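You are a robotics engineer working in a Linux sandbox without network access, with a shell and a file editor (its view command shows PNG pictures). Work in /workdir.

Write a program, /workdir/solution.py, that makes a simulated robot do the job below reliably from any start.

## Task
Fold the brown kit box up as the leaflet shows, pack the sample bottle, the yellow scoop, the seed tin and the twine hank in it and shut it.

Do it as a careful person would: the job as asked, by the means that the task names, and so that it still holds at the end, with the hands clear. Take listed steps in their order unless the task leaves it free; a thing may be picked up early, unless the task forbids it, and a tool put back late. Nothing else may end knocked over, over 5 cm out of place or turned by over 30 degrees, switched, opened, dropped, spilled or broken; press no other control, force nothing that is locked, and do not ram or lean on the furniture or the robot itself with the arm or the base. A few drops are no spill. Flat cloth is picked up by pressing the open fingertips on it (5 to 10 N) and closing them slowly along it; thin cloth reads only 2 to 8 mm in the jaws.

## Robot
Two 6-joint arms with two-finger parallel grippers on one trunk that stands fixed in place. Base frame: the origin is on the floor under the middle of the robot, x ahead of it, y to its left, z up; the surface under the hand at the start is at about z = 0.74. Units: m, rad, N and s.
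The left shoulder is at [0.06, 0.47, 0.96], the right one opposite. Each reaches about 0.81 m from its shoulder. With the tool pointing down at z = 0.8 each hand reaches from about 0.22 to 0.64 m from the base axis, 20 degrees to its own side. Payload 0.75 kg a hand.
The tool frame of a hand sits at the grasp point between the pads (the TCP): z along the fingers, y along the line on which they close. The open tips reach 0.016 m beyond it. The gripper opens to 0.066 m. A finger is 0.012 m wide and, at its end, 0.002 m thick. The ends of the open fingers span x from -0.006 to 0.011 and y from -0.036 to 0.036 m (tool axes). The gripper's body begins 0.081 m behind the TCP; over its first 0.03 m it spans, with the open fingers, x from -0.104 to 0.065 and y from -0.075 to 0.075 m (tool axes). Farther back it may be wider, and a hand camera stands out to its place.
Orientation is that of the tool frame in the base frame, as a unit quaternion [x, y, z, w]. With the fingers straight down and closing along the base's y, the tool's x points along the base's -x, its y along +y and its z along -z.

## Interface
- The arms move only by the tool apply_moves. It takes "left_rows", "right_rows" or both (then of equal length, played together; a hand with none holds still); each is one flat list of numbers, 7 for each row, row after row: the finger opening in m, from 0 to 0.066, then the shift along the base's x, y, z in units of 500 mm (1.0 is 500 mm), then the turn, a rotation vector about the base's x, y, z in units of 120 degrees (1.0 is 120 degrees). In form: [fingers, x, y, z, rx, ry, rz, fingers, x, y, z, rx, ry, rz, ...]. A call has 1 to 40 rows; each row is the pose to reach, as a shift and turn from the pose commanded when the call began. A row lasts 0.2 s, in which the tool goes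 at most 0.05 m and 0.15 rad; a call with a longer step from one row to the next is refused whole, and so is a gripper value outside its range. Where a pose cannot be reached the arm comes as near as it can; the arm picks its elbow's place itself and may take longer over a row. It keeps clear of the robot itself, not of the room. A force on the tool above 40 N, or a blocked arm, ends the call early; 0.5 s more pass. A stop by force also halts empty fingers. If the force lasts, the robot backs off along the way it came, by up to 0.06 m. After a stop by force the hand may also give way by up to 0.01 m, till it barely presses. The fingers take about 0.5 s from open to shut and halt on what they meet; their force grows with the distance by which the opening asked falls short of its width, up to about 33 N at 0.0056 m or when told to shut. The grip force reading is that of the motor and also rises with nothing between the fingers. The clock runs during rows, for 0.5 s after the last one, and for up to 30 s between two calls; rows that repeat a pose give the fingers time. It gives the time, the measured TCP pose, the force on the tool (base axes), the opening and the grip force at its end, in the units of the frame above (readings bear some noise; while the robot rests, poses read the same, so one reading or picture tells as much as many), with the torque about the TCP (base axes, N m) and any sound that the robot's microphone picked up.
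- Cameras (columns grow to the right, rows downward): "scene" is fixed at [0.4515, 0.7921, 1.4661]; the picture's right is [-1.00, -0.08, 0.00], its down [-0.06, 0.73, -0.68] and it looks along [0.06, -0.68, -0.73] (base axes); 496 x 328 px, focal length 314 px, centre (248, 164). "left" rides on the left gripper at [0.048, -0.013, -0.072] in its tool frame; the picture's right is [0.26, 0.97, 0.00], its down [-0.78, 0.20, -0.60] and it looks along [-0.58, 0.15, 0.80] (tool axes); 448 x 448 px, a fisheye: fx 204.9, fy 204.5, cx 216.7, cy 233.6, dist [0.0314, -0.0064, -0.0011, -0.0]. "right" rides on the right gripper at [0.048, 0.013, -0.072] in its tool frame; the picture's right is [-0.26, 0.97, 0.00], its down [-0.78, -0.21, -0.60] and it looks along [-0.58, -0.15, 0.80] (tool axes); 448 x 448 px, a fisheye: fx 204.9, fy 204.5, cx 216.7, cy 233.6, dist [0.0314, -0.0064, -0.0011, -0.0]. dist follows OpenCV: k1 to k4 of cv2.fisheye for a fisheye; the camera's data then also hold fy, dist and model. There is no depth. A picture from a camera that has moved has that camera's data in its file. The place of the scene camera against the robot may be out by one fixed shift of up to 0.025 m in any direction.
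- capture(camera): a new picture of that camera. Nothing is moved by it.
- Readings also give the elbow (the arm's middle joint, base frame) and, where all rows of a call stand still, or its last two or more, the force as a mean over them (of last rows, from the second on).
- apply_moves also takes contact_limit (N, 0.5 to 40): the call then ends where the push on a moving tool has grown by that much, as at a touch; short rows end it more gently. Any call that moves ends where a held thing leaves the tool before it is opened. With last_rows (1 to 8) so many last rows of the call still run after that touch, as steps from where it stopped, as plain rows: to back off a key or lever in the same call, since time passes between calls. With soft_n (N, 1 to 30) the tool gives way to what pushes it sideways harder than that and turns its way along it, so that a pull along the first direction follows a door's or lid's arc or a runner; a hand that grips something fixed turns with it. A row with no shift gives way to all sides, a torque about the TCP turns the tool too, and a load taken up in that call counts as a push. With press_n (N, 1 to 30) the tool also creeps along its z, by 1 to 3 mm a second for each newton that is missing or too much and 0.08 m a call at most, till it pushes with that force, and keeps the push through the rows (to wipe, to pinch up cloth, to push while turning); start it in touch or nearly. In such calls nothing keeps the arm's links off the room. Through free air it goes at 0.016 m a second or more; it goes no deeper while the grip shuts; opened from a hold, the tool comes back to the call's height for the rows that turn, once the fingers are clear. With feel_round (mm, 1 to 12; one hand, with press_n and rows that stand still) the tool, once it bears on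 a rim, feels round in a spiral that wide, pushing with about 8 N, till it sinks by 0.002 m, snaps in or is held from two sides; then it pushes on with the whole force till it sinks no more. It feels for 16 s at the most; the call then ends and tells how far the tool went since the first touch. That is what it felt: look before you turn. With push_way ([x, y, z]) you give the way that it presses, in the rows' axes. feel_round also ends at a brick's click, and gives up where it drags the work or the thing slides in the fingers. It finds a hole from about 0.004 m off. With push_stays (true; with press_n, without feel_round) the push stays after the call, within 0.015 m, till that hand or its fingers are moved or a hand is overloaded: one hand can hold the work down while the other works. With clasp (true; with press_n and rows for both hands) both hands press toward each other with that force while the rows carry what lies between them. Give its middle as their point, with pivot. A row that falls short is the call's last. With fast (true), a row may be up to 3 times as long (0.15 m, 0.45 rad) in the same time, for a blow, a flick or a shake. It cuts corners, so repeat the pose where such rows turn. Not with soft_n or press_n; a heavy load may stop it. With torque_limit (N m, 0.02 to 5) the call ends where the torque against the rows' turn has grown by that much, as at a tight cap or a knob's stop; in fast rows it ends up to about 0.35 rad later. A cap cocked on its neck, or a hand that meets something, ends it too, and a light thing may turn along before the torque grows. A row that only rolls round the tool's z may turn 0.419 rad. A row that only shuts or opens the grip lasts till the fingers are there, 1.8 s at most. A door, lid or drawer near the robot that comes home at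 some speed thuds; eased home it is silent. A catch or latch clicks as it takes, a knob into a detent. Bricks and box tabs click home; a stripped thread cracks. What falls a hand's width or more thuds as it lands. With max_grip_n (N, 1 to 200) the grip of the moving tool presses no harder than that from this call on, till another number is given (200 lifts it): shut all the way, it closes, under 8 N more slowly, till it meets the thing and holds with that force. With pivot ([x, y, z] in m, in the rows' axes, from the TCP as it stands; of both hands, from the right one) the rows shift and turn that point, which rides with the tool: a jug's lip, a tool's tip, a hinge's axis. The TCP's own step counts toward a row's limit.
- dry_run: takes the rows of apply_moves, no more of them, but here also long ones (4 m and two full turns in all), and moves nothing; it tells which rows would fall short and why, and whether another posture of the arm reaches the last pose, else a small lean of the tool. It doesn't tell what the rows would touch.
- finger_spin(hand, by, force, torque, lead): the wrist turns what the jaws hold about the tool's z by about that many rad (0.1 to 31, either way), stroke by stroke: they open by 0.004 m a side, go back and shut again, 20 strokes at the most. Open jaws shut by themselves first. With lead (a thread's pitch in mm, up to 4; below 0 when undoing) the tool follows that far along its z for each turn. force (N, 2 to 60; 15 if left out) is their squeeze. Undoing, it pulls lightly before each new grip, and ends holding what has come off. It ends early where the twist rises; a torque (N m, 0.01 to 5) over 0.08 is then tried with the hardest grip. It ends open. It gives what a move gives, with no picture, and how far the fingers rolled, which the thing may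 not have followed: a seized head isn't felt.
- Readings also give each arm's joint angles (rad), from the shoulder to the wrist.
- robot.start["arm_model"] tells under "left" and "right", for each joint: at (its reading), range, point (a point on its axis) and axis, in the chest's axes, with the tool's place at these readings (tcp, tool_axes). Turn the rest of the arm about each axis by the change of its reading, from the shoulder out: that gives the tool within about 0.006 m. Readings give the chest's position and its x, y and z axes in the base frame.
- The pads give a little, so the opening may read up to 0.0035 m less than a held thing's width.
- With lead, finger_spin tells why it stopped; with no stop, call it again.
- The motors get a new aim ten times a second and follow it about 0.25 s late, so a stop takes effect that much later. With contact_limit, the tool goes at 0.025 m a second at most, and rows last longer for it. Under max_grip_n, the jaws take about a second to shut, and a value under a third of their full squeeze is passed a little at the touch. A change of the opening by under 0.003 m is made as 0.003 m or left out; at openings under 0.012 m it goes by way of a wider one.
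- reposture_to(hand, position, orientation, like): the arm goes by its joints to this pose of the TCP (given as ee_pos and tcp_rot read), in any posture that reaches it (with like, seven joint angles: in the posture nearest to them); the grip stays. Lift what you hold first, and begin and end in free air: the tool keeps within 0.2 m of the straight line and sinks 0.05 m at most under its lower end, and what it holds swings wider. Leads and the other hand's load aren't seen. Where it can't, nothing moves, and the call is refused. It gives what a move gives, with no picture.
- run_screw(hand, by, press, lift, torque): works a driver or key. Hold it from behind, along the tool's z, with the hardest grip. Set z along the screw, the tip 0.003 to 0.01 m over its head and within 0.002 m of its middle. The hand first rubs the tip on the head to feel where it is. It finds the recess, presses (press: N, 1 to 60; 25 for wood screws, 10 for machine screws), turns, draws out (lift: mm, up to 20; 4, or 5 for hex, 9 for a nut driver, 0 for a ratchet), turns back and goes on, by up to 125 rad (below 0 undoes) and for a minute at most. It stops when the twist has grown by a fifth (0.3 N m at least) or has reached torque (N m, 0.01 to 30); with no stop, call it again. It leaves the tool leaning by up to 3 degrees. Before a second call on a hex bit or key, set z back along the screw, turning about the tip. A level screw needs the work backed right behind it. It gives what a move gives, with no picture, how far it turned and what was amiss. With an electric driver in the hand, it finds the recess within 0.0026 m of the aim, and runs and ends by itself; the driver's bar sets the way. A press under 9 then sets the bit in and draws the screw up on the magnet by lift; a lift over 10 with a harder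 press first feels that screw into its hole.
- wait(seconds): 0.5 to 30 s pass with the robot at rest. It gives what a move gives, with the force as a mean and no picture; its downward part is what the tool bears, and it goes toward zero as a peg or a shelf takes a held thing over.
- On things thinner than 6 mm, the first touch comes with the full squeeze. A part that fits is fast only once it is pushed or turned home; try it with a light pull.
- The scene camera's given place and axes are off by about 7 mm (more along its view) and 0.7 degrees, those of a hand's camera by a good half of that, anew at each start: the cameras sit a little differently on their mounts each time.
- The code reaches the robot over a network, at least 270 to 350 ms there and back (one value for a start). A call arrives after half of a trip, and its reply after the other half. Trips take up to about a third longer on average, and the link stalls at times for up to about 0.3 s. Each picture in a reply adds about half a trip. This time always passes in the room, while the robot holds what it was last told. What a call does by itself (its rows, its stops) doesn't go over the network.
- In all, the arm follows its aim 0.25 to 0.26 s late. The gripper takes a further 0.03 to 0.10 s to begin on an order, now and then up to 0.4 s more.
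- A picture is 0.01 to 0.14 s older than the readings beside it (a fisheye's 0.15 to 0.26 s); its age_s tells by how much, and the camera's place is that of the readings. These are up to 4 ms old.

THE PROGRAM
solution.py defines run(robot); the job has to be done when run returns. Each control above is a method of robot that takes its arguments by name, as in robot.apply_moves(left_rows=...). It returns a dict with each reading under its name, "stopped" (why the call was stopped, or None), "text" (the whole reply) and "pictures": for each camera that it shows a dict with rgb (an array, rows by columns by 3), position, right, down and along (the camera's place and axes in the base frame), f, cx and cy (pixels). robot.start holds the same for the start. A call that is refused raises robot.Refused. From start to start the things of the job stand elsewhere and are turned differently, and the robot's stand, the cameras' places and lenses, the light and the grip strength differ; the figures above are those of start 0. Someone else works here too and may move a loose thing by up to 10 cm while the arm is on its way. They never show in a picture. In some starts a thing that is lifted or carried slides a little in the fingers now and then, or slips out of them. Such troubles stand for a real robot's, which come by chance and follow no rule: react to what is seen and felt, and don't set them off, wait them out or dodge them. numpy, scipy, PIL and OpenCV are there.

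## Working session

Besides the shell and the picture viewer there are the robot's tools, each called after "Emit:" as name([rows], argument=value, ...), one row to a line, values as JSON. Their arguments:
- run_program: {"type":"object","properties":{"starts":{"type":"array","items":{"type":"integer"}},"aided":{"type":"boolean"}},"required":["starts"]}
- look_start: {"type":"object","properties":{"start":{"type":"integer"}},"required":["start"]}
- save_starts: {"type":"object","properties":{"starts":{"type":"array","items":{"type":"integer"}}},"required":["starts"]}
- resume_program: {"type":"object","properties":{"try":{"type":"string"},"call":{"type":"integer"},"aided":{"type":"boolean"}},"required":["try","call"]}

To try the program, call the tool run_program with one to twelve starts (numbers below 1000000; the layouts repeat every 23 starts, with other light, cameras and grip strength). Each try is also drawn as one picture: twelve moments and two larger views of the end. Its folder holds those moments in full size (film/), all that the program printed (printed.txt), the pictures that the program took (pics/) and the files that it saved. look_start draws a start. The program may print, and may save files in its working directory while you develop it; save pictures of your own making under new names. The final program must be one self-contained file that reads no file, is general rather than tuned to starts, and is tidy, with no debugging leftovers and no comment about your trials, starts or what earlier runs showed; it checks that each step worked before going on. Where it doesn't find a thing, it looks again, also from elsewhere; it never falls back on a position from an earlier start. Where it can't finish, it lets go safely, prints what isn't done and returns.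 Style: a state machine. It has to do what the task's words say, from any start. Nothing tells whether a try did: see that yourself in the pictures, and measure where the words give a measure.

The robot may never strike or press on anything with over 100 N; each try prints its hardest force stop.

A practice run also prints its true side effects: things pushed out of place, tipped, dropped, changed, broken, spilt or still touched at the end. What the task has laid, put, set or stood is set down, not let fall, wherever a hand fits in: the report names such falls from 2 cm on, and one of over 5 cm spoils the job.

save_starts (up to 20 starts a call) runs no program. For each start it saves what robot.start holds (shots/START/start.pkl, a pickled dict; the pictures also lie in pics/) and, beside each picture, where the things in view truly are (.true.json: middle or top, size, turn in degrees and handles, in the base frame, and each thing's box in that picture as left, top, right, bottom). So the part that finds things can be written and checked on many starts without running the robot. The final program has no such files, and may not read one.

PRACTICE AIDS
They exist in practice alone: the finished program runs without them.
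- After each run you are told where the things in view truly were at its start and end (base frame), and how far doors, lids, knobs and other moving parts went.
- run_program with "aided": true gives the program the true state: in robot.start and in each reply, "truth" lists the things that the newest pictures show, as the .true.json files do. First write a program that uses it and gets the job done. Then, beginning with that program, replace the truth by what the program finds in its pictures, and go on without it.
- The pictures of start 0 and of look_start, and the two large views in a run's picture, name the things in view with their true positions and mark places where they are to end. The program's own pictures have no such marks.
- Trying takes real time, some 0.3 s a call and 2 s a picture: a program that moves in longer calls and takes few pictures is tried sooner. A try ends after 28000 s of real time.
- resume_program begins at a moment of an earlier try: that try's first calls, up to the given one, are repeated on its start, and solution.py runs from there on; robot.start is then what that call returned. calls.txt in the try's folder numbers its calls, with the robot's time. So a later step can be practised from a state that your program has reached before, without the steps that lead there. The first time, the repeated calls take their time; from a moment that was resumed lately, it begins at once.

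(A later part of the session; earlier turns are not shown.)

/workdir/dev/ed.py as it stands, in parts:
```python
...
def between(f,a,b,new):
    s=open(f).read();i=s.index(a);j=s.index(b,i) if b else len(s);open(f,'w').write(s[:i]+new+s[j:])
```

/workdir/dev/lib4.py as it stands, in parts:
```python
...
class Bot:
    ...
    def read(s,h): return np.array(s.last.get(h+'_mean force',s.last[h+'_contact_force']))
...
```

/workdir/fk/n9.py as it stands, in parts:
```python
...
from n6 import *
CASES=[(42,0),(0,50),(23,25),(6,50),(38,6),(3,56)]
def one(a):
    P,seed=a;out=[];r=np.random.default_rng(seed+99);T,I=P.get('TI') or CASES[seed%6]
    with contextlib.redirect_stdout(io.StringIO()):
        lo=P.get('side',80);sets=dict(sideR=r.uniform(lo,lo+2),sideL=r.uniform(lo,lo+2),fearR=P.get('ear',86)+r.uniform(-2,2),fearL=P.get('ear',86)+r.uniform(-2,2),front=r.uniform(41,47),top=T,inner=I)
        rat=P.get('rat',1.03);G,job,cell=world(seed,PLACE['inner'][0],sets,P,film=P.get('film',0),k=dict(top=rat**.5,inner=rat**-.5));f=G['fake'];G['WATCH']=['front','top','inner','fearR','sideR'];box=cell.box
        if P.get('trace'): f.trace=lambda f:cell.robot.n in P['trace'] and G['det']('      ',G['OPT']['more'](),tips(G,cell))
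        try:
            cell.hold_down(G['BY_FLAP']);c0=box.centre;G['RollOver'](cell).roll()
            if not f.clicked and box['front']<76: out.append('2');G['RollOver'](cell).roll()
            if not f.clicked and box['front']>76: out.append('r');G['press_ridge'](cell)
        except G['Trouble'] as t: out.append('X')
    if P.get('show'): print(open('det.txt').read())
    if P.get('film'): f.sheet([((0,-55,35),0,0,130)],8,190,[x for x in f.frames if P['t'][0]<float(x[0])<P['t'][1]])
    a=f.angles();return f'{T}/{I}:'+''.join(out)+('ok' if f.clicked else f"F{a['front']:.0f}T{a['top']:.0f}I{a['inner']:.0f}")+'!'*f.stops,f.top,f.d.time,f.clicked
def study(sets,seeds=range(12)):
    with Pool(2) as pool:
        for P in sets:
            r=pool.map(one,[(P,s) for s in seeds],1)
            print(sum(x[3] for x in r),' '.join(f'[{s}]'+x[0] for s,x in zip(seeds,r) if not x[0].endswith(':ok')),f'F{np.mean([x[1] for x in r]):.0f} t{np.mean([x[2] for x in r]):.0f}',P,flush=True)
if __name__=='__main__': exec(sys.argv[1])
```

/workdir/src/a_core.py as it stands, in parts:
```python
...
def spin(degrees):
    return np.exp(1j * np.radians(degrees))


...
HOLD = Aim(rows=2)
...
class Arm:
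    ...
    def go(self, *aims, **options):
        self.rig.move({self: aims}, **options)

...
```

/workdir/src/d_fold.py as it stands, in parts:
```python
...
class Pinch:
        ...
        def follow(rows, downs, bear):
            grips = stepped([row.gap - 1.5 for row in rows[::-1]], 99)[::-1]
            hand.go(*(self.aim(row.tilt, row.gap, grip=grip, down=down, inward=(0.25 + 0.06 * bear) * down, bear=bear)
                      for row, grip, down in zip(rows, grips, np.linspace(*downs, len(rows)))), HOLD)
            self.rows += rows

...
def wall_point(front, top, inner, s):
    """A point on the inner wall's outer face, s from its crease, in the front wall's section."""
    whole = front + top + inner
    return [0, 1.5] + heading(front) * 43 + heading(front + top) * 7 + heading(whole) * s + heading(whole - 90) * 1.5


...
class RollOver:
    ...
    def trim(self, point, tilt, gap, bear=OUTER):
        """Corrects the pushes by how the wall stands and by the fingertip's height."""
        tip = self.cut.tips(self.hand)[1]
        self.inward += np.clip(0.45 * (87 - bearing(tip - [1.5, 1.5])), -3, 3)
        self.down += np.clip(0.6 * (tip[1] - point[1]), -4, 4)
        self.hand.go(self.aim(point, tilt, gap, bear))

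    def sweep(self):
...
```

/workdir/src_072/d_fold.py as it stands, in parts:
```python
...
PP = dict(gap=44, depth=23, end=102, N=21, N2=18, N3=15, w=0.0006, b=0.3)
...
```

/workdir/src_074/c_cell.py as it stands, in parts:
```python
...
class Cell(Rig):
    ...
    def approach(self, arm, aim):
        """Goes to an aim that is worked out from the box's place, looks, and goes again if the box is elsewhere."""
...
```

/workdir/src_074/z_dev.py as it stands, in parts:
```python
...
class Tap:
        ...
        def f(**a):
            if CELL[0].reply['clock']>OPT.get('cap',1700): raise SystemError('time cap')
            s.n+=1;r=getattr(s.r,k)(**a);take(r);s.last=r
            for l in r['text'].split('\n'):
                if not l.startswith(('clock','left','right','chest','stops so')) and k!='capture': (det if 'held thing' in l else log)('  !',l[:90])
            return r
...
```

```bash
cd /workdir && python - <<'E'
import sys;sys.path.insert(0,'dev')
from ed import *
between('src/d_fold.py',"    def sweep(self):","    def squeeze_home",'''    def sweep(self):
        hand, box, cut, aim = self.hand, self.box, self.cut, self.aim
        s0, g1, g2, g3, g4 = PP.get('gs', (18, 32, 29, 25.5, 22))
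        z1, z3, z4 = PP.get('zs', (34, 32, 28))

        def outside(clear, up):
            cut.follow(box)
            return cut.aim(wall_point(box['front'], box['top'], box['inner'], s0) + [clear, up], -42, g1)

        self.cell.approach(hand, lambda: outside(12, 45))
        first, last = complex(*wall_point(box['front'], box['top'], box['inner'], s0)), 3.7 + 33j - g1 * spin(-42)
        arc = [(first * (last / first) ** part, part) for part in np.linspace(0, 1, 8)[:-1]]
        hand.go(outside(12, 45), outside(12, 0))
        hand.go(*(cut.aim((p.real, p.imag), -42, g1, inward=1 + 4.5 * part, down=4 * part) for p, part in arc),
                aim((3, 33), -42, g1, 0, more_down=-2), aim((2.2, z1), PP.get('t2', -22), g2, 0), HOLD, speed=8)
        self.trim((2.2, z1), PP.get('t2', -22), g2, 0)
        self.inward, self.down = self.inward - 2, self.down + 2
        md, mi = PP.get('md', 9), PP.get('mi', 0)
        hand.go(aim((2.2, z3), -4, g3, -0.6, mi, md, rows=3), aim((3.5, z4), PP.get('t4', 8), g4, -0.6, mi, md, rows=3), HOLD, speed=8)

''')
E
cd fk; cat >> n9.py <<'E'
E
python - <<'E'
import re
s=open('n9.py').read()
s=s.replace("CASES=[(42,0),(0,50),(23,25),(6,50),(38,6),(3,56)]","CASES=[(55,2,.8),(43,20,1.05),(21,38,1.2),(21,38,1.35),(4,40,1.25),(48,4,.95)]").replace("T,I=P.get('TI') or CASES[seed%6]","T,I,rat=P.get('TI') or CASES[seed%6]").replace("rat=P.get('rat',1.03);","")
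s=s.replace("""else f"F{a['front']:.0f}T{a['top']:.0f}I{a['inner']:.0f}")""","""else f"F{a['front']:.0f}T{a['top']:.0f}I{a['inner']:.0f}")+f"^{f.peak[OLD['IDX']['top']-1]:.0f}" """).replace(" if not x[0].endswith(':ok')","").replace("f'[{s}]'+x[0]","x[0]")
open('n9.py','w').write(s)
E
time python n9.py "study([dict(side=86),dict(side=86,md=14),dict(side=86,md=14,mi=3),dict(side=86,md=14,gs=(16,30,26.5,23,19))],range(6))"
```

```text
3 55/2:ok^96 43/20:ok^94 21/38:2F48T25I74^55 21/38:2F48T21I76^46 4/40:2F48T5I71^20 48/4:rok^96 F30 t47 {'side': 86}
2 55/2:ok^96 43/20:ok^94 21/38:2F48T26I73^56 21/38:2F49T21I77^46 4/40:2F48T5I71^20 48/4:rF89T67I110^96!! F31 t48 {'side': 86, 'md': 14}
3 55/2:ok^97 43/20:ok^94 21/38:2F48T25I74^54 21/38:2F49T22I77^46 4/40:2F48T5I71^20 48/4:rok^95 F29 t47 {'side': 86, 'md': 14, 'mi': 3}
1 55/2:rF46T54I50^96 43/20:ok^94 21/38:2F47T27I72^58 21/38:2F48T22I81^46 4/40:2F48T15I66^38 48/4:rF89T68I107^96!! F32 t51 {'side': 86, 'md': 14, 'gs': (16, 30, 26.5, 23, 19)}
real	0m47.872s
user	1m27.986s
sys	0m0.128s
```

```bash
cd /workdir/fk; python n9.py "study([dict(side=87,md=14,mi=3,show=1,trace=range(12,16))],[2])" | grep -v "^ #" | grep -A70 "c11 sweep l" | sed 's/ s[0-9]* f[0-9]* / /' | cut -c1-150 | head -27 | tail -21
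```

```text
       f54 t24 i42 inner-Lf-1:2  0.1,-85.1,60.9 -0.4,-108.8,39.5 F-0,-2,1 R-15,-13,-6
       f59 t25 i44 inner-Lf-1:2  0.1,-78.8,61.5 -0.4,-102.5,40.1 F-0,-2,1 R-15,-14,-6
       f66 t27 i46 inner-Lf-1:3  0.1,-70.8,61.5 -0.4,-94.4,40.2 F-0,-3,2 R-15,-13,-5
       f72 t28 i47 inner-Lf-1:3  0.1,-63.1,60.9 -0.4,-86.7,39.5 F-0,-3,2 R-14,-13,-5
       f79 t29 i48 inner-Lf-1:4  0.1,-55.4,59.2 -0.4,-79.0,37.9 F-0,-4,3 R-14,-14,-4
       f82 t31 i51 inner-Lf-1:4  0.2,-49.4,57.6 -0.3,-73.1,36.2 F-0,-4,3 R-14,-13,-4
       f85 t30 i51 front-Lf1:5 inner-Lf-1:3  0.2,-47.2,57.2 -0.4,-71.3,35.5 F1,-6,5 R-14,-16,-2
       f88 t30 i51 front-Lf1:4 inner-Lf-1:4  0.2,-44.4,56.0 -0.4,-69.5,35.4 F1,-5,6 R-14,-16,-0
       f89 t32 i56 front-Lf1:6 inner-Lf-1:6  0.1,-43.2,52.8 -0.4,-68.3,35.5 F1,-5,6 R-13,-14,-0
       f90 t36 i58 front-fearR:1 front-fearL:1 front-Lf1:3 inner-Lf-1:6  0.1,-41.9,50.2 -0.4,-67.8,35.6 F0,-6,6 R-13,-13,0
       f90 t39 i61 front-fearR:2 front-fearL:2 front-Lf1:2 inner-Lf-1:7  0.0,-41.1,47.7 -0.4,-67.8,35.6 F0,-5,7 R-13,-13,1
       f90 t40 i63 front-fearR:2 front-fearL:2 front-Lf1:2 inner-Lf-1:7  -0.0,-40.8,46.3 -0.5,-67.9,35.1 F2,-5,10 R-11,-11,3
       f90 t40 i63 front-fearR:2 front-fearL:1 front-Lf1:2 inner-Lf-1:7  -0.0,-40.8,46.3 -0.5,-67.9,35.1 F2,-5,9 R-12,-12,3
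   c12 sweep l -1,-41,45 -1,-68,34 e1 F17/3 g29.4/29/1 f90 t40 i63 front-fearR:1 front-fearL:1 front-Lf1:2 inner-Lf-1:7 
       f90 t40 i63 front-fearR:1 front-Lf1:2 inner-Lf-1:7  -0.0,-40.7,46.3 -0.5,-67.9,35.1 F2,-3,8 R-13,-11,3
   c13 trim l -1,-41,45 -1,-68,34 e1 F17/2 g29.4/29/2 f90 t40 i63 front-Lf1:2 inner-Lf-1:7 
       f90 t43 i68 front-fearR:2 front-fearL:1 front-Lf1:2 inner-Lf-1:8  -0.0,-40.0,42.6 -0.4,-67.9,33.0 F-1,-4,10 R-18,-13,4
       f90 t46 i74 front-fearR:2 front-fearL:2 front-Lf1:5 top-fearL:1 inner-Lf-1:10  -0.0,-41.2,39.0 -0.4,-67.8,32.9 F-1,-5,15 R-15,-10,8
       f90 t53 i78 front-fearR:2 front-fearL:2 front-Lf1:7 top-fearL:1 inner-Lf-1:9  0.6,-40.8,33.4 0.3,-67.9,30.2 F-3,-5,15 R-16,-10,9
       f90 t53 i88 front-fearR:1 front-fearL:1 front-Lf1:8 inner-Lf-1:9  0.9,-43.1,29.1 0.6,-67.9,28.3 F-3,-5,15 R-16,-9,10
       f90 t53 i93 front-Lf1:8 inner-Lf-1:8  1.6,-43.1,24.8 1.3,-67.9,25.7 F-3,-4,14 R-17,-8,8
```

```bash
cd /workdir/fk; python n9.py "study([dict(side=86,md=12,mi=2,gs=(14,27,23.5,20,16.5),zs=(36,34,31)),dict(side=86,md=12,mi=2,gs=(14,27,21,17.5,14),zs=(36,34,31)),dict(side=86,md=16,mi=2,gs=(14,27,21,17.5,14),zs=(36,34,31),t4=0)],range(6))" | cut -c1-140;  python n9.py "study([dict(side=86,md=12,mi=2,gs=(14,27,21,17.5,14),zs=(36,34,31),show=1,trace=range(14,15))],[3])" | grep -v "^ #" | grep -A70 "c12 sweep l" | sed 's/ s[0-9]* f[0-9]* / /;s/front-fear.:[0-9]* //g' | cut -c1-150 | head -16
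```

```text
2 55/2:ok^97 43/20:ok^95 21/38:2XF82T41I94^65!! 21/38:2F48T21I77^48 4/40:2F48T19I76^44 48/4:XF86T85I10^95!! F38 t43 {'side': 86, 'md': 12, '
2 55/2:ok^97 43/20:ok^95 21/38:2XF83T47I90^71!! 21/38:2F48T26I73^57 4/40:2F48T7I71^23 48/4:XF85T86I10^95!! F37 t43 {'side': 86, 'md': 12, 'm
2 55/2:ok^97 43/20:ok^95 21/38:2XF80T46I84^72!! 21/38:2F48T26I74^55 4/40:2F48T8I68^25 48/4:XF85T85I9^95!! F37 t43 {'side': 86, 'md': 16, 'mi
   c12 sweep l -2,-45,47 -2,-64,39 e6 F14/7 g21.4/21/1 f90 t42 i67 inner-Lf-1:11 
   c13 trim l -2,-45,47 -2,-65,39 e5 F14/7 g21.7/21/2 f90 t43 i68 inner-Lf-1:12 
       f90 t47 i74 top-fearL:1 inner-Lf-1:13  -2.4,-49.3,43.6 -2.1,-70.0,36.9 F1,-0,16 R-14,-9,10
       f90 t53 i77 inner-Lf-1:14  -2.4,-49.3,41.1 -2.1,-67.9,37.1 F-0,2,17 R-11,-5,13
       f90 t57 i83 front-Lf1:11 inner-Lf-1:10  -2.1,-48.3,36.1 -1.8,-67.9,33.9 F-5,-6,17 R-14,-5,12
       f90 t56 i95 front-Lf1:9 top-fearR:3 inner-fearR:3 inner-Lf-1:11  -1.9,-50.5,32.8 -1.7,-67.8,32.2 F-2,-2,17 R-14,-6,12
       f90 t56 i99 front-Lf1:9 top-fearR:6 inner-fearR:6 inner-Lf-1:11  -1.4,-50.4,29.9 -1.2,-67.8,30.4 F-3,-2,16 R-15,-6,11
       f90 t56 i103 front-Lf1:11 top-fearR:8 top-fearL:2 inner-fearR:9 inner-fearL:2 inner-Lf-1:10  -0.9,-50.7,27.1 -0.8,-68.3,28.8 F-3,-3,17 R-15,-6,
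       f90 t56 i104 front-Lf1:11 top-fearR:9 top-fearL:2 inner-fearR:9 inner-fearL:2 inner-Lf-1:10  -0.8,-51.2,26.4 -0.7,-68.7,28.6 F-3,-3,10 R-14,-5,
       f90 t56 i104 front-Lf1:11 top-fearR:9 top-fearL:2 inner-fearR:8 inner-fearL:2 inner-Lf-1:10  -0.8,-51.2,26.4 -0.7,-68.7,28.6 F-3,-3,13 R-13,-5,
   c14 sweep l 0,-53,25 0,-71,28 e4 F18/15 g17.7/14/9 f90 t56 i104 front-Lf1:11 top-fearR:9 top-fearL:2 inner-fearR:7 inner-fearL:2 inner-Lf-1:10 
   c15 squeeze_home l 3,-43,3.5 2,-74,8 e4 F10/9 g31.7/30/6 f88 t43 i101 front-Lf1:7 inner-Lf-1:4 
   c16 squeeze_home l 3,-59,6 3,-67,6 e5 F13/5 g8.0/0/26 f90 t55 i125 front-Lf1:23 top-fearR:2 top-fearL:2 inner-fearR:16 inner-fearL:16 inner-Lf-1:35
   c17 squeeze_home l 3,-62,6 3,-71,7 e4 F4/2 g8.4/0/28 f91 t44 i135 front-Lf1:37 inner-fearR:2 inner-fearL:2 inner-Lf-1:13 
   c18 roll l 2,-39,10 2,-105,16 e1 F8/-8 g66.0/66/0 f49 t26 i74 
   c19 roll l -1,-19,111 -1,-85,111 e1 F8/-8 g66.0/66/0 f49 t26 i73 
```

```bash
cd /workdir
cat dev/rp.py | cut -c1-260; cat dev/show.py | cut -c1-200 | head -20
```

```text
# replay helpers for logs of the src/ program
import pickle,glob,sys,os,numpy as np
G={'__name__':'rp'}
for f in sorted(glob.glob('/workdir/src/[a-g]_*.py')): exec(compile(open(f).read(),f,'exec'),G)
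globals().update({k:v for k,v in G.items() if not k.startswith('__')})
np.set_printoptions(precision=1,suppress=True,linewidth=200)
TR={'front':'front wall','top':'wall top','inner':'inner wall','back':'back wall','lid':'lid','flap':'lid flap',**{n:n.replace('wing','lid wing') for n in PANELS if ' ' in n}}
def short(k): return ''.join(w[0] for w in k.split()) if ' ' in k else {'front':'F','top':'T','inner':'I','back':'B','lid':'L'}.get(k,k)
class R0: pass
def load(run):
    L=pickle.load(open(f'/workdir/runs/{run}/log.pkl','rb'));T={};last=None
    for rec in L:
        if rec['pic']['rgb'].ndim<3: rec['pic']['rgb']=np.ascontiguousarray(cv2.imdecode(rec['pic']['rgb'],1)[...,::-1])
        now={t['name'].replace('brown kit box ',''):t for t in rec['truth'] or []};T.update(now);rec['T']=dict(T);rec['fresh']=set(now)
        b=now.get('brown kit box');rec['box']=None
        if b: rec['box']=(b['centre'][0]*1000,b['centre'][1]*1000,b['yaw'],b.get('tilt',0))
        elif 'inside top' in now:
            t=now['inside top'];y=np.radians(t['yaw']);rec['box']=(t['centre'][0]*1000+1.5*np.sin(y),t['centre'][1]*1000-1.5*np.cos(y),t['yaw'],t.get('tilt',0))
        rec['box']=last=rec['box'] or last
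        rec['ang']={k:T[w]['now'] for k,w in TR.items() if w in T}
    return L
def view_of(rec):
    rig=R0();rig.reply=rec['last'];arm=Arm(rig,rec['cam']);v=View(arm,rec['pic']);v.lever=v.lever+rec['mount'];return v
def true_x(rec,x):
    x=x.copy();x[:2]=rec['box'][:2];x[2:5]=TABLE,0,0;x[5]+=wrap(rec['box'][2]-x[5])
    for k,a in rec['ang'].items(): x[6+NUMBER[k]]=a
    return x
def draw(v,box,x,scale=2,colour=(0,255,0),im=None):
    if im is None: im=cv2.resize(v.rgb[...,::-1],None,fx=scale,fy=scale,interpolation=cv2.INTER_CUBIC)
    rows,px,n,kind=box.edges(v,x)
    for p,k in zip(px,kind): cv2.circle(im,tuple(np.int32((p+0.5)*scale)),1,colour,-1)
    return im
# show.py run:i ... : pictures with the tracker's state (red) and the truth (green)
from rp import *
ims=[];C={}
for a in sys.argv[1:]:
    run,i=a.split(':');L=C.setdefault(run,None) or load(run);C[run]=L;rec=L[int(i)];v=view_of(rec);b=Box();x=rec['x']
    im=draw(v,b,x,1.5,(0,0,255));xt=x.copy()
    for k,t in rec['ang'].items(): xt[6+NUMBER[k]]=t
    im=draw(v,b,xt,1.5,(0,255,0),im);cv2.putText(im,a[4:]+' '+rec['tag'],(5,20),0,0.6,(255,255,255),2);ims.append(im[40:560,60:620])
while len(ims)%2: ims.append(ims[0]*0)
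cv2.imwrite('/workdir/v/a.png',np.vstack([np.hstack(ims[i:i+2]) for i in range(0,len(ims),2)]))
```

```bash
cd /workdir && ls && wc -l src/*.py && diff -r src src_074 | head -150
```

```text
__pycache__
dev
fk
kin0.py
last.sh
mk.sh
o.sh
pics
runs
sheet.py
shots
solution.py
src
src_069
src_071
src_072
src_072pre
src_074
start0
t.py
t2.py
tl.py
tl2.py
v
   384 src/a_core.py
   433 src/b_model.py
   265 src/c_cell.py
   487 src/d_fold.py
   215 src/e_lid.py
   318 src/f_goods.py
   164 src/g_job.py
    98 src/z_dev.py
  2364 total
diff -r src/a_core.py src_074/a_core.py
26d25
< PP = {}
diff -r src/d_fold.py src_074/d_fold.py
319,321c319,320
<             D = PP.get('d', 21)
<             hand.go(*way, cut.aim((-D, 3), 0, gap, inward=inward, down=4, rows=4),
<                     cut.aim((-D, 3), 0, gap, inward=inward, down=15, rows=2), HOLD)
---
>             hand.go(*way, cut.aim((-21, 3), 0, gap, inward=inward, down=4, rows=4),
>                     cut.aim((-21, 3), 0, gap, inward=inward, down=15, rows=2), HOLD)
325c324
<             if self.depth < D + 6:
---
>             if self.depth < 27:
327c326
<             way = [cut.aim((-D, 5), 0, gap, inward=2, rows=2), cut.aim((4 - D, 6), 0, gap, rows=2)]
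---
>             way = [cut.aim((-21, 5), 0, gap, inward=2, rows=2), cut.aim((-17, 6), 0, gap, rows=2)]
332,334c331,332
<         """Creases the narrow wall top rather than the inner wall that hangs on it: the outer fingertip squeezes that
<         wall close to its crease, and the hand rolls, which draws it upward while bending it over."""
<         hand, tilts = self.hand, np.linspace(PP.get('t0',0), PP.get('e2',40), 13)
---
>         """Creases the narrow wall top rather than the inner wall that hangs on it: the hand rolls with its jaws still,
>         which draws the edge upward while bending it over."""
336,337c334
<         gap = self.depth + PP.get('n',6)
<         self.rows = [self.Row(90, 0, gap)]
---
>         self.rows, tilts = [self.row(angle, 50) for angle in (100, 116)], np.linspace(0, 50, 13)
339,345c336,341
<         hand.go(self.aim(0, 42, down=PP.get('dc',21), inward=6), self.aim(tilts[0], gap + 4, down=PP.get('dc',21), inward=7, rows=4),
<                 *(self.aim(tilt, gap, grip=gap - PP.get('tight',9), down=PP.get('down',16), inward=PP.get('inw',12)) for tilt in (tilts[0], *tilts)), HOLD, grip_n=PP.get('sq',15))
<         gap = hand.gap
<         self.anchor(gap)
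<         hand.go(*(self.aim(tilt, gap + 8 - tilt / 8, down=10, inward=2) for tilt in tilts[::-2]),
<                 self.aim(0, min(OPEN, self.depth + 40), down=6, rows=5), self.aim(0, OPEN, 8, rows=2), grip_n=FULL_GRIP)
<         self.box.doubts['inner'] = [{'top': top, 'inner': inner} for inner in (2, 20, 38) for top in np.arange(38 - inner, 70, 3.5)]
---
>         for _, _, gap in self.rows:
>             self.hand.go(*(self.aim(tilt, gap, grip=gap - 1.5, down=16, inward=5) for tilt in (0, 0, *tilts)), HOLD)
>             self.anchor(gap)
>             self.hand.go(*(self.aim(tilt, gap + 8 - tilt / 10, down=10, inward=2) for tilt in tilts[::-2]))
>         self.hand.go(self.aim(0, min(OPEN, self.depth + 40), down=6, rows=3), self.aim(0, OPEN, 8, rows=2))
>         self.box.doubts['inner'] = [{'top': top, 'inner': inner} for top in np.arange(14, 66, 3.5) for inner in (2, 22)]
417,418d412
<         s0, g1, g2, g3, g4 = PP.get('gs', (18, 32, 29, 25.5, 22))
<         z1, z3, z4 = PP.get('zs', (34, 32, 28))
422c416
<             return cut.aim(wall_point(box['front'], box['top'], box['inner'], s0) + [clear, up], -42, g1)
---
>             return cut.aim(wall_point(box['front'], box['top'], box['inner'], 24) + [clear, up], -42, 40)
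425c419
<         first, last = complex(*wall_point(box['front'], box['top'], box['inner'], s0)), 3.7 + 33j - g1 * spin(-42)
---
>         first, last = complex(*wall_point(box['front'], box['top'], box['inner'], 24)), -26 + 60j
428,430c422,424
<         hand.go(*(cut.aim((p.real, p.imag), -42, g1, inward=1 + 4.5 * part, down=4 * part) for p, part in arc),
<                 aim((3, 33), -42, g1, 0, more_down=-2), aim((2.2, z1), PP.get('t2', -22), g2, 0), HOLD, speed=8)
<         self.trim((2.2, z1), PP.get('t2', -22), g2, 0)
---
>         hand.go(*(cut.aim((p.real, p.imag), -42, 40, inward=1 + 4.5 * part, down=4 * part) for p, part in arc),
>                 aim((3, 33), -42, 40, 0, more_down=-2), aim((2.2, 34), -18, 38, 0), HOLD, speed=8)
>         self.trim((2.2, 34), -18, 38, 0)
432,433c426,427
<         md, mi = PP.get('md', 9), PP.get('mi', 0)
<         hand.go(aim((2.2, z3), -4, g3, -0.6, mi, md, rows=3), aim((3.5, z4), PP.get('t4', 8), g4, -0.6, mi, md, rows=3), HOLD, speed=8)
---
>         hand.go(aim((2.2, 31), -7, 34.5, -0.4), aim((2.2, 26), 0, 29, -0.6, rows=3), HOLD, speed=8)
>         self.trim((2.2, 26), 0, 29, -0.6)
```

```bash
cd /workdir && cat src/a_core.py
```

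```text
"""Folds the kit box as its leaflet shows, packs the four goods in it and shuts the lid.

The left hand folds while the right one holds the card down. Both hand cameras follow a jointed model of the box, and
every state of the job looks at its result before it hands over to the next.
Lengths are in mm and forces in N; creases, tilts and yaws are in degrees, joints in rad.
"""
import math
import re
from collections import Counter, namedtuple
from contextlib import suppress
from functools import cached_property
from itertools import product

import cv2
import numpy as np
from scipy.ndimage import gaussian_filter, map_coordinates
from scipy.optimize import least_squares
from scipy.spatial.transform import Rotation

TABLE = 740.0
UP = np.array([0.0, 0.0, 1.0])
DOWNWARD = np.diag([-1.0, 1.0, -1.0])
TIPS = np.array([4.7, 0.0, 16.0])  # midway between the fingertips, in the tool's axes
OPEN = 66.0
FULL_GRIP = 200
PP = {}


class Trouble(Exception):
    """A step could not be carried through: the hands are freed, and it is taken up again."""


class Stopped(Trouble):
    """The robot ended a move early."""


class Lost(Trouble):
    """The picture does not agree with the model of the box."""


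# ------------------------------------------------------------------------------------------------ geometry
def sin(degrees):
    return math.sin(math.radians(degrees))


def cos(degrees):
    return math.cos(math.radians(degrees))


def heading(degrees):
    return np.array([cos(degrees), sin(degrees)])


def bearing(v):
    return math.degrees(math.atan2(v[1], v[0]))


def wrap(degrees):
    return (degrees + 180) % 360 - 180


def spin(degrees):
    return np.exp(1j * np.radians(degrees))


def unit(v):
    return v / np.maximum(np.linalg.norm(v, axis=-1, keepdims=True), 1e-12)


def cross(a, b):
    return np.array([a[1] * b[2] - a[2] * b[1], a[2] * b[0] - a[0] * b[2], a[0] * b[1] - a[1] * b[0]])


def about_y(a):
    c, s = math.cos(a), math.sin(a)
    return np.array([[c, 0, s], [0, 1, 0], [-s, 0, c]])


def about_z(a):
    c, s = math.cos(a), math.sin(a)
    return np.array([[c, -s, 0], [s, c, 0], [0, 0, 1]])


def turned(vector):
    return cv2.Rodrigues(np.asarray(vector, float))[0]


def turn_between(R0, R1):
    return Rotation.from_matrix(R1 @ R0.T).as_rotvec()


def tool_axes(x, z):
    return np.array([x, cross(z, x), z]).T


# ------------------------------------------------------------------------------------------------ the arms
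Aim = namedtuple('Aim', 'p R grip rows load', defaults=(None, None, None, 1, None))
Aim.__doc__ = """A pose of the TCP to reach in at least so many rows, with the opening and the wrench to exert there."""
HOLD = Aim(rows=2)


def aim_at(point, R, on=TIPS, grip=None, rows=1, push=(0, 0, 0), through=None):
    """Brings the tool's point `on` to `point`; the push acts through that point, or through another of the tool."""
    lever = R @ (on if through is None else through)
    return Aim(point - R @ on, R, grip, rows, np.r_[push, cross(lever, push)])


class Arm:
    """Kinematics of one arm, and a model of its soft, sticking joints by which commands are corrected."""
    LOW = np.array([-3.054, -1.815, 0.035, -3.054, -1.832, -3.054])
    HIGH = np.array([3.054, 1.2217, 3.106, 3.054, 2.199, 3.054])
    STIFFNESS = np.array([162, 200, 305, 67, 165, 13]) * 1e3
    PLAY = np.array([2.8, 18.6, 7, 2.7, 3.7, 3]) / 1e3
    ELBOW, FOREARM, HAND = np.array([59.6, 0, 300]), 300, 199.7

    def __init__(self, rig, name):
        self.rig, self.name = rig, name
        self.side = 1 if name == 'right' else -1
        self.shoulder = np.array([60, -470.0 * self.side, 960])
        self.error = np.zeros(6)  # what the joints truly stand at, beyond their readings
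        self.shift, self.twist = np.zeros(3), np.eye(3)  # and where the hand then still lies off
        self.offset = np.zeros(6)  # what the joints miss their aim by
        self.resync(self.gap)

    def forward(self, q):
        upper = about_z(self.side * q[0]) @ about_y(q[1])
        fore = upper @ about_y(q[2])
        R = fore @ about_z(self.side * q[3]) @ about_y(q[4]) @ about_z(self.side * q[5])
        return self.shoulder + upper @ self.ELBOW + fore[:, 2] * self.FOREARM + R[:, 2] * self.HAND, R

    def inverse(self, p, R, near=None):
        wrist = p - self.HAND * R[:, 2] - self.shoulder
        pan, r = math.atan2(wrist[1], wrist[0]), math.hypot(wrist[0], wrist[1])
        span, upper = math.hypot(r, wrist[2]), math.hypot(*self.ELBOW)
        c = (upper ** 2 + span ** 2 - self.FOREARM ** 2) / (2 * upper * span)
        if abs(c) > 1:
            return None
        lift = math.atan2(r, wrist[2]) - math.acos(c)
        pitch = math.atan2(r - upper * math.sin(lift), wrist[2] - upper * math.cos(lift))
        lift -= math.atan2(self.ELBOW[0], self.ELBOW[2])
        M = (about_z(pan) @ about_y(pitch)).T @ R
        q = np.array([self.side * pan, lift, pitch - lift, self.side * math.atan2(M[1, 2], M[0, 2]),
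                      math.acos(min(1, max(-1, M[2, 2]))), self.side * math.atan2(M[2, 1], -M[2, 0])])
        if near is None:
            return q
        flipped = q * [1, 1, 1, 1, -1, 1] + [0, 0, 0, math.pi, 0, math.pi]
        return min((near + (c - near + math.pi) % math.tau - math.pi for c in (q, flipped)),
                   key=lambda c: abs(c - near).sum())

    def jacobian(self, q):
        upper = about_z(self.side * q[0]) @ about_y(q[1])
        fore = upper @ about_y(q[2])
        wrist = fore @ about_z(self.side * q[3])
        z = (wrist @ about_y(q[4]))[:, 2]
        hand = z * self.HAND
        from_elbow = hand + fore[:, 2] * self.FOREARM
        whole = from_elbow + upper @ self.ELBOW
        axes = np.array([UP * self.side, upper[:, 1], upper[:, 1], self.side * fore[:, 2], wrist[:, 1], self.side * z])
        return np.r_[np.cross(axes, [whole, whole, from_elbow, hand, hand, hand]).T, axes.T]

    def sag(self, q):
        upper, fore = math.sin(q[1]), math.sin(q[1] + q[2])
        return -2 * self.jacobian(q)[2] / self.STIFFNESS + [0, 0.017 * upper + 0.0133 * fore, 0.004 * fore, 0, 0, 0]

    def joints_for(self, aim, near=None):
        return self.inverse(aim.p - self.shift, self.twist.T @ aim.R, near)

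    def margin(self, aims):
        """How far, in rad, the arm keeps from its limits and from a straight wrist or elbow along these aims."""
        q, least = None, 9
        for aim in aims:
            q = self.joints_for(aim, q)
            if q is None:
                return -9
            least = min(least, (self.HIGH - q).min(), (q - self.LOW).min(), q[4] - 0.22, q[2] - 0.76)
        return least

    def easiest(self, choices, path):
        """The choice whose path the arm can follow with the least turning."""
        def effort(choice):
            q = self.joints_for(path(choice)[0])
            return abs(q - self.q).max() + 0.7 * abs(q[5])
        choices = [choice for choice in choices if self.margin(path(choice)) > 0.05]
        if not choices:
            raise Trouble(f'out of the {self.name} hand\'s reach')
        return min(choices, key=effort)

    def reading(self, name):
        return np.array(self.rig.reply[f'{self.name}_{name}'], float)

    @property
    def gap(self):
        return float(self.reading('gripper_width')) * 1000

    @property
    def squeeze(self):
        return float(self.reading('grasp_force'))

    def read_joints(self):
        q = self.reading('joint angles')[[0, 1, 3, 4, 5, 6]]
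        return self.inverse(self.reading('ee_pos') * 1000, self.forward(q)[1], q)

    def placed(self, q):
        p, R = self.forward(q)
        return p + self.shift, self.twist @ R

    def pose(self):
        return self.placed(self.read_joints() + self.error)

    def fingertips(self):
        p, R = self.pose()
        return [p + R @ (TIPS + [0, sign * self.gap / 2, 0]) for sign in (-1, 1)]

    @property
    def force(self):
        return self.reading('contact_force')

    def correct(self, error, shift, twist):
        """Takes a new estimate of the readings' errors; the hand stays where it is."""
        self.q = self.q + error - self.error
        self.error, self.shift, self.twist = error, shift, twist
        self.aim = Aim(*self.placed(self.q), *self.aim[2:])

    def displace(self, shift):
        """Moves the standing aim to where a hand that is held fast really is."""
        self.aim = self.aim._replace(p=self.aim.p + shift)
        self.q = self.solve([self.aim])[0]

    def resync(self, grip):
        """Works out the standing command after a stop, which leaves the hand barely pressing."""
        q = self.read_joints()
        self.command = self.forward(q - self.sag(q))
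        self.q, self.aim = q + self.error, Aim(*self.pose(), grip, 1, np.zeros(6))
        self.sliding, self.unsure = np.zeros(6), True

    def steps(self, aims, speed, turn):
        """Cuts a path into one aim for each row."""
        last, rows = self.aim, []
        for aim in aims:
            p, R = last.p if aim.p is None else aim.p, last.R if aim.R is None else aim.R
            grip = last.grip if aim.grip is None else min(max(aim.grip, 0), OPEN)
            load = aim.load if aim.load is not None else last.load * (aim.p is None)
            swing = turn_between(last.R, R)
            count = math.ceil(max(np.linalg.norm(p - last.p) / speed, np.linalg.norm(swing) / turn, aim.rows) - 1e-6)
            for f in np.arange(1, count + 1) / count:
                rows.append(Aim(last.p + (p - last.p) * f, turned(swing * f) @ last.R,
                                last.grip + (grip - last.grip) * f, 1, last.load + (load - last.load) * f))
            last = rows[-1]
        return rows

    def solve(self, steps):
        q, path = self.q, []
        for step in steps:
            q = self.joints_for(step, q)
            if q is None or (q > self.HIGH).any() or (q < self.LOW).any() or abs(q[4]) < 0.18:
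                raise Trouble(f'out of the {self.name} hand\'s reach')
            path.append(q)
        return path

    def commands(self, steps, path):
        """The poses to command so that the joints, with their sag, friction and load, come to rest on the path."""
        out = []
        for step, q in zip(steps, path):
            if np.linalg.norm(step.load[:3]) > 1:
                self.sliding = np.clip((q - self.q) / 0.0006 + [0, 0.3 * (step.load[2] < -12), 0, 0, 0, 0], -1, 1)
            else:
                self.sliding = np.clip(self.sliding + (q - self.q) / 0.002, -1, 1)
            self.q, self.aim = q, step
            lead = self.PLAY * self.sliding + self.jacobian(q).T @ step.load / self.STIFFNESS
            out.append((*self.forward(q - self.error - self.offset - self.sag(q) + lead), step.grip))
        return out

    def go(self, *aims, **options):
        self.rig.move({self: aims}, **options)

    def reposture(self, aim):
        """Goes to a pose by the joints, after which the standing command is known exactly."""
        q = self.joints_for(aim)
        if q is None:
            raise Trouble(f'out of the {self.name} hand\'s reach')
        p, R = self.forward(q - self.error - self.sag(q))
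        self.rig.call('reposture_to', hand=self.name, position=(p / 1000).tolist(),
                      orientation=Rotation.from_matrix(R).as_quat().tolist(), like=np.insert(q, 2, 0).tolist())
        self.command, self.q, self.aim = (p, R), q, Aim(aim.p, aim.R, self.aim.grip, 1, np.zeros(6))
        self.sliding, self.offset, self.unsure = np.zeros(6), np.zeros(6), False

    def travel(self, aim, height):
        """Rises to the height at least, swings over by the joints and comes down on the aim."""
        start, end = (Aim(np.r_[a.p[:2], max(height, a.p[2])], a.R, grip) for a, grip in ((self.aim, None), (aim, aim.grip)))
        q0, q1 = self.joints_for(start, self.q), self.joints_for(end)
        if q0 is None or q1 is None:
            raise Trouble(f'out of the {self.name} hand\'s reach')
        way = [start]
        if self.unsure:
            self.go(start, speed=45)
            self.reposture(end)
            way, start, q0 = [], end, q1
        for f in np.linspace(0, 1, int(abs(q1 - q0).max() / 0.3) + 2)[1:]:
            p, R = self.placed(q0 + (q1 - q0) * f)
            way.append(Aim(np.r_[p[:2], start.p[2] + (end.p[2] - start.p[2]) * f], R, aim.grip))
        self.go(*way, Aim(aim.p, aim.R, aim.grip), HOLD, speed=45, turn=0.14)
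        self.offset += 0.35 * (self.read_joints() + self.error - self.q) - 0.15 * self.offset


class Rig:
    """The robot: plays paths on one arm or both, and keeps the last reply."""

    def __init__(self, robot):
        self.robot, self.reply = robot, robot.start
        self.left, self.right = Arm(self, 'left'), Arm(self, 'right')
        self.pin = None  # the aim with which the right hand holds the card down
        self.clicks = 0

    def call(self, tool, **arguments):
        try:
            self.reply = getattr(self.robot, tool)(**arguments)
        except self.robot.Refused as refusal:
            for arm in (self.left, self.right):
                arm.resync(arm.aim.grip)
            raise Trouble(f'refused: {refusal}') from None
        self.clicks += sum(line.count('click') for line in self.reply['text'].splitlines() if 'heard' in line)

    @staticmethod
    def within_limits(starts, commands):
        """Adds rows wherever one of the arms would have to take too long a step."""
        rows = {arm: [] for arm in commands}
        for ends in zip(*commands.values()):
            moves = [(a[0], a[1], b[0] - a[0], turn_between(a[1], b[1]), b[2]) for a, b in zip(starts, ends)]
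            count = math.ceil(max(max(np.linalg.norm(m[2]) / 48, np.linalg.norm(m[3]) / 0.145, 1) for m in moves))
            for arm, (p, R, shift, swing, grip) in zip(rows, moves):
                rows[arm] += [(p + shift * f, turned(swing * f) @ R, grip) for f in np.arange(1, count + 1) / count]
            starts = ends
        return rows

    def send(self, rows, options):
        """Plays as many of the rows as one call takes, and tells how many those were."""
        count = min(40, len(next(iter(rows.values()))))
        flat = {}
        for arm, own in rows.items():
            p0, R0 = arm.command
            flat[arm] = np.array([np.r_[grip / 1000, (p - p0) / 500, turn_between(R0, R) / math.radians(120)]
                                  for p, R, grip in own[:count]])
            count = min([count, *np.flatnonzero(np.linalg.norm(flat[arm][:, 4:], axis=1) > 1.24)])
            flat[arm][:, 0] = flat[arm][:, 0].clip(0, OPEN / 1000)
        self.call('apply_moves', **{f'{arm.name}_rows': flat[arm][:count].ravel().tolist() for arm in rows}, **options)
        for arm, own in rows.items():
            arm.command = own[count - 1][:2]
        return count

    def move(self, paths, speed=24, turn=0.11, grip_n=None):
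        """Plays a path of aims on each arm given; speed and turn are the most for one row."""
        steps = {arm: arm.steps(aims, speed, turn) for arm, aims in paths.items()}
        longest = max(map(len, steps.values()))
        steps = {arm: own + own[-1:] * (longest - len(own)) for arm, own in steps.items()}
        joints = {arm: arm.solve(own) for arm, own in steps.items()}
        rows = {arm: arm.commands(own, joints[arm]) for arm, own in steps.items()}
        options = {} if grip_n is None else {'max_grip_n': float(grip_n)}
        while len(next(iter(rows.values()))):
            rows = self.within_limits([arm.command for arm in rows], rows)
            done = self.send(rows, options)
            if self.reply['stopped']:
                row = re.search(r'stopped in row (\d+)', self.reply['text'])
                slipped = row and 'held thing' in self.reply['text']
                for arm, own in rows.items():
                    planned = arm.q, arm.aim
                    arm.resync(arm.gap)
                    if slipped:
                        arm.q, arm.aim = planned
                if not slipped:
                    why = str(self.reply['stopped'])
                    self.press_again(paths)
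                    raise Stopped(why)
                done = max(1, min(int(row.group(1)), len(own) - 1))
            rows = {arm: own[done:] for arm, own in rows.items()}

    def press_again(self, moved):
        """A stop also takes the push off the hand that stood still."""
        pin, self.pin = self.pin, None
        for arm in (self.left, self.right):
            if arm not in moved:
                arm.resync(arm.aim.grip)
        if pin and self.right not in moved:
            self.right.go(pin._replace(rows=3), HOLD)
            self.pin = pin
```

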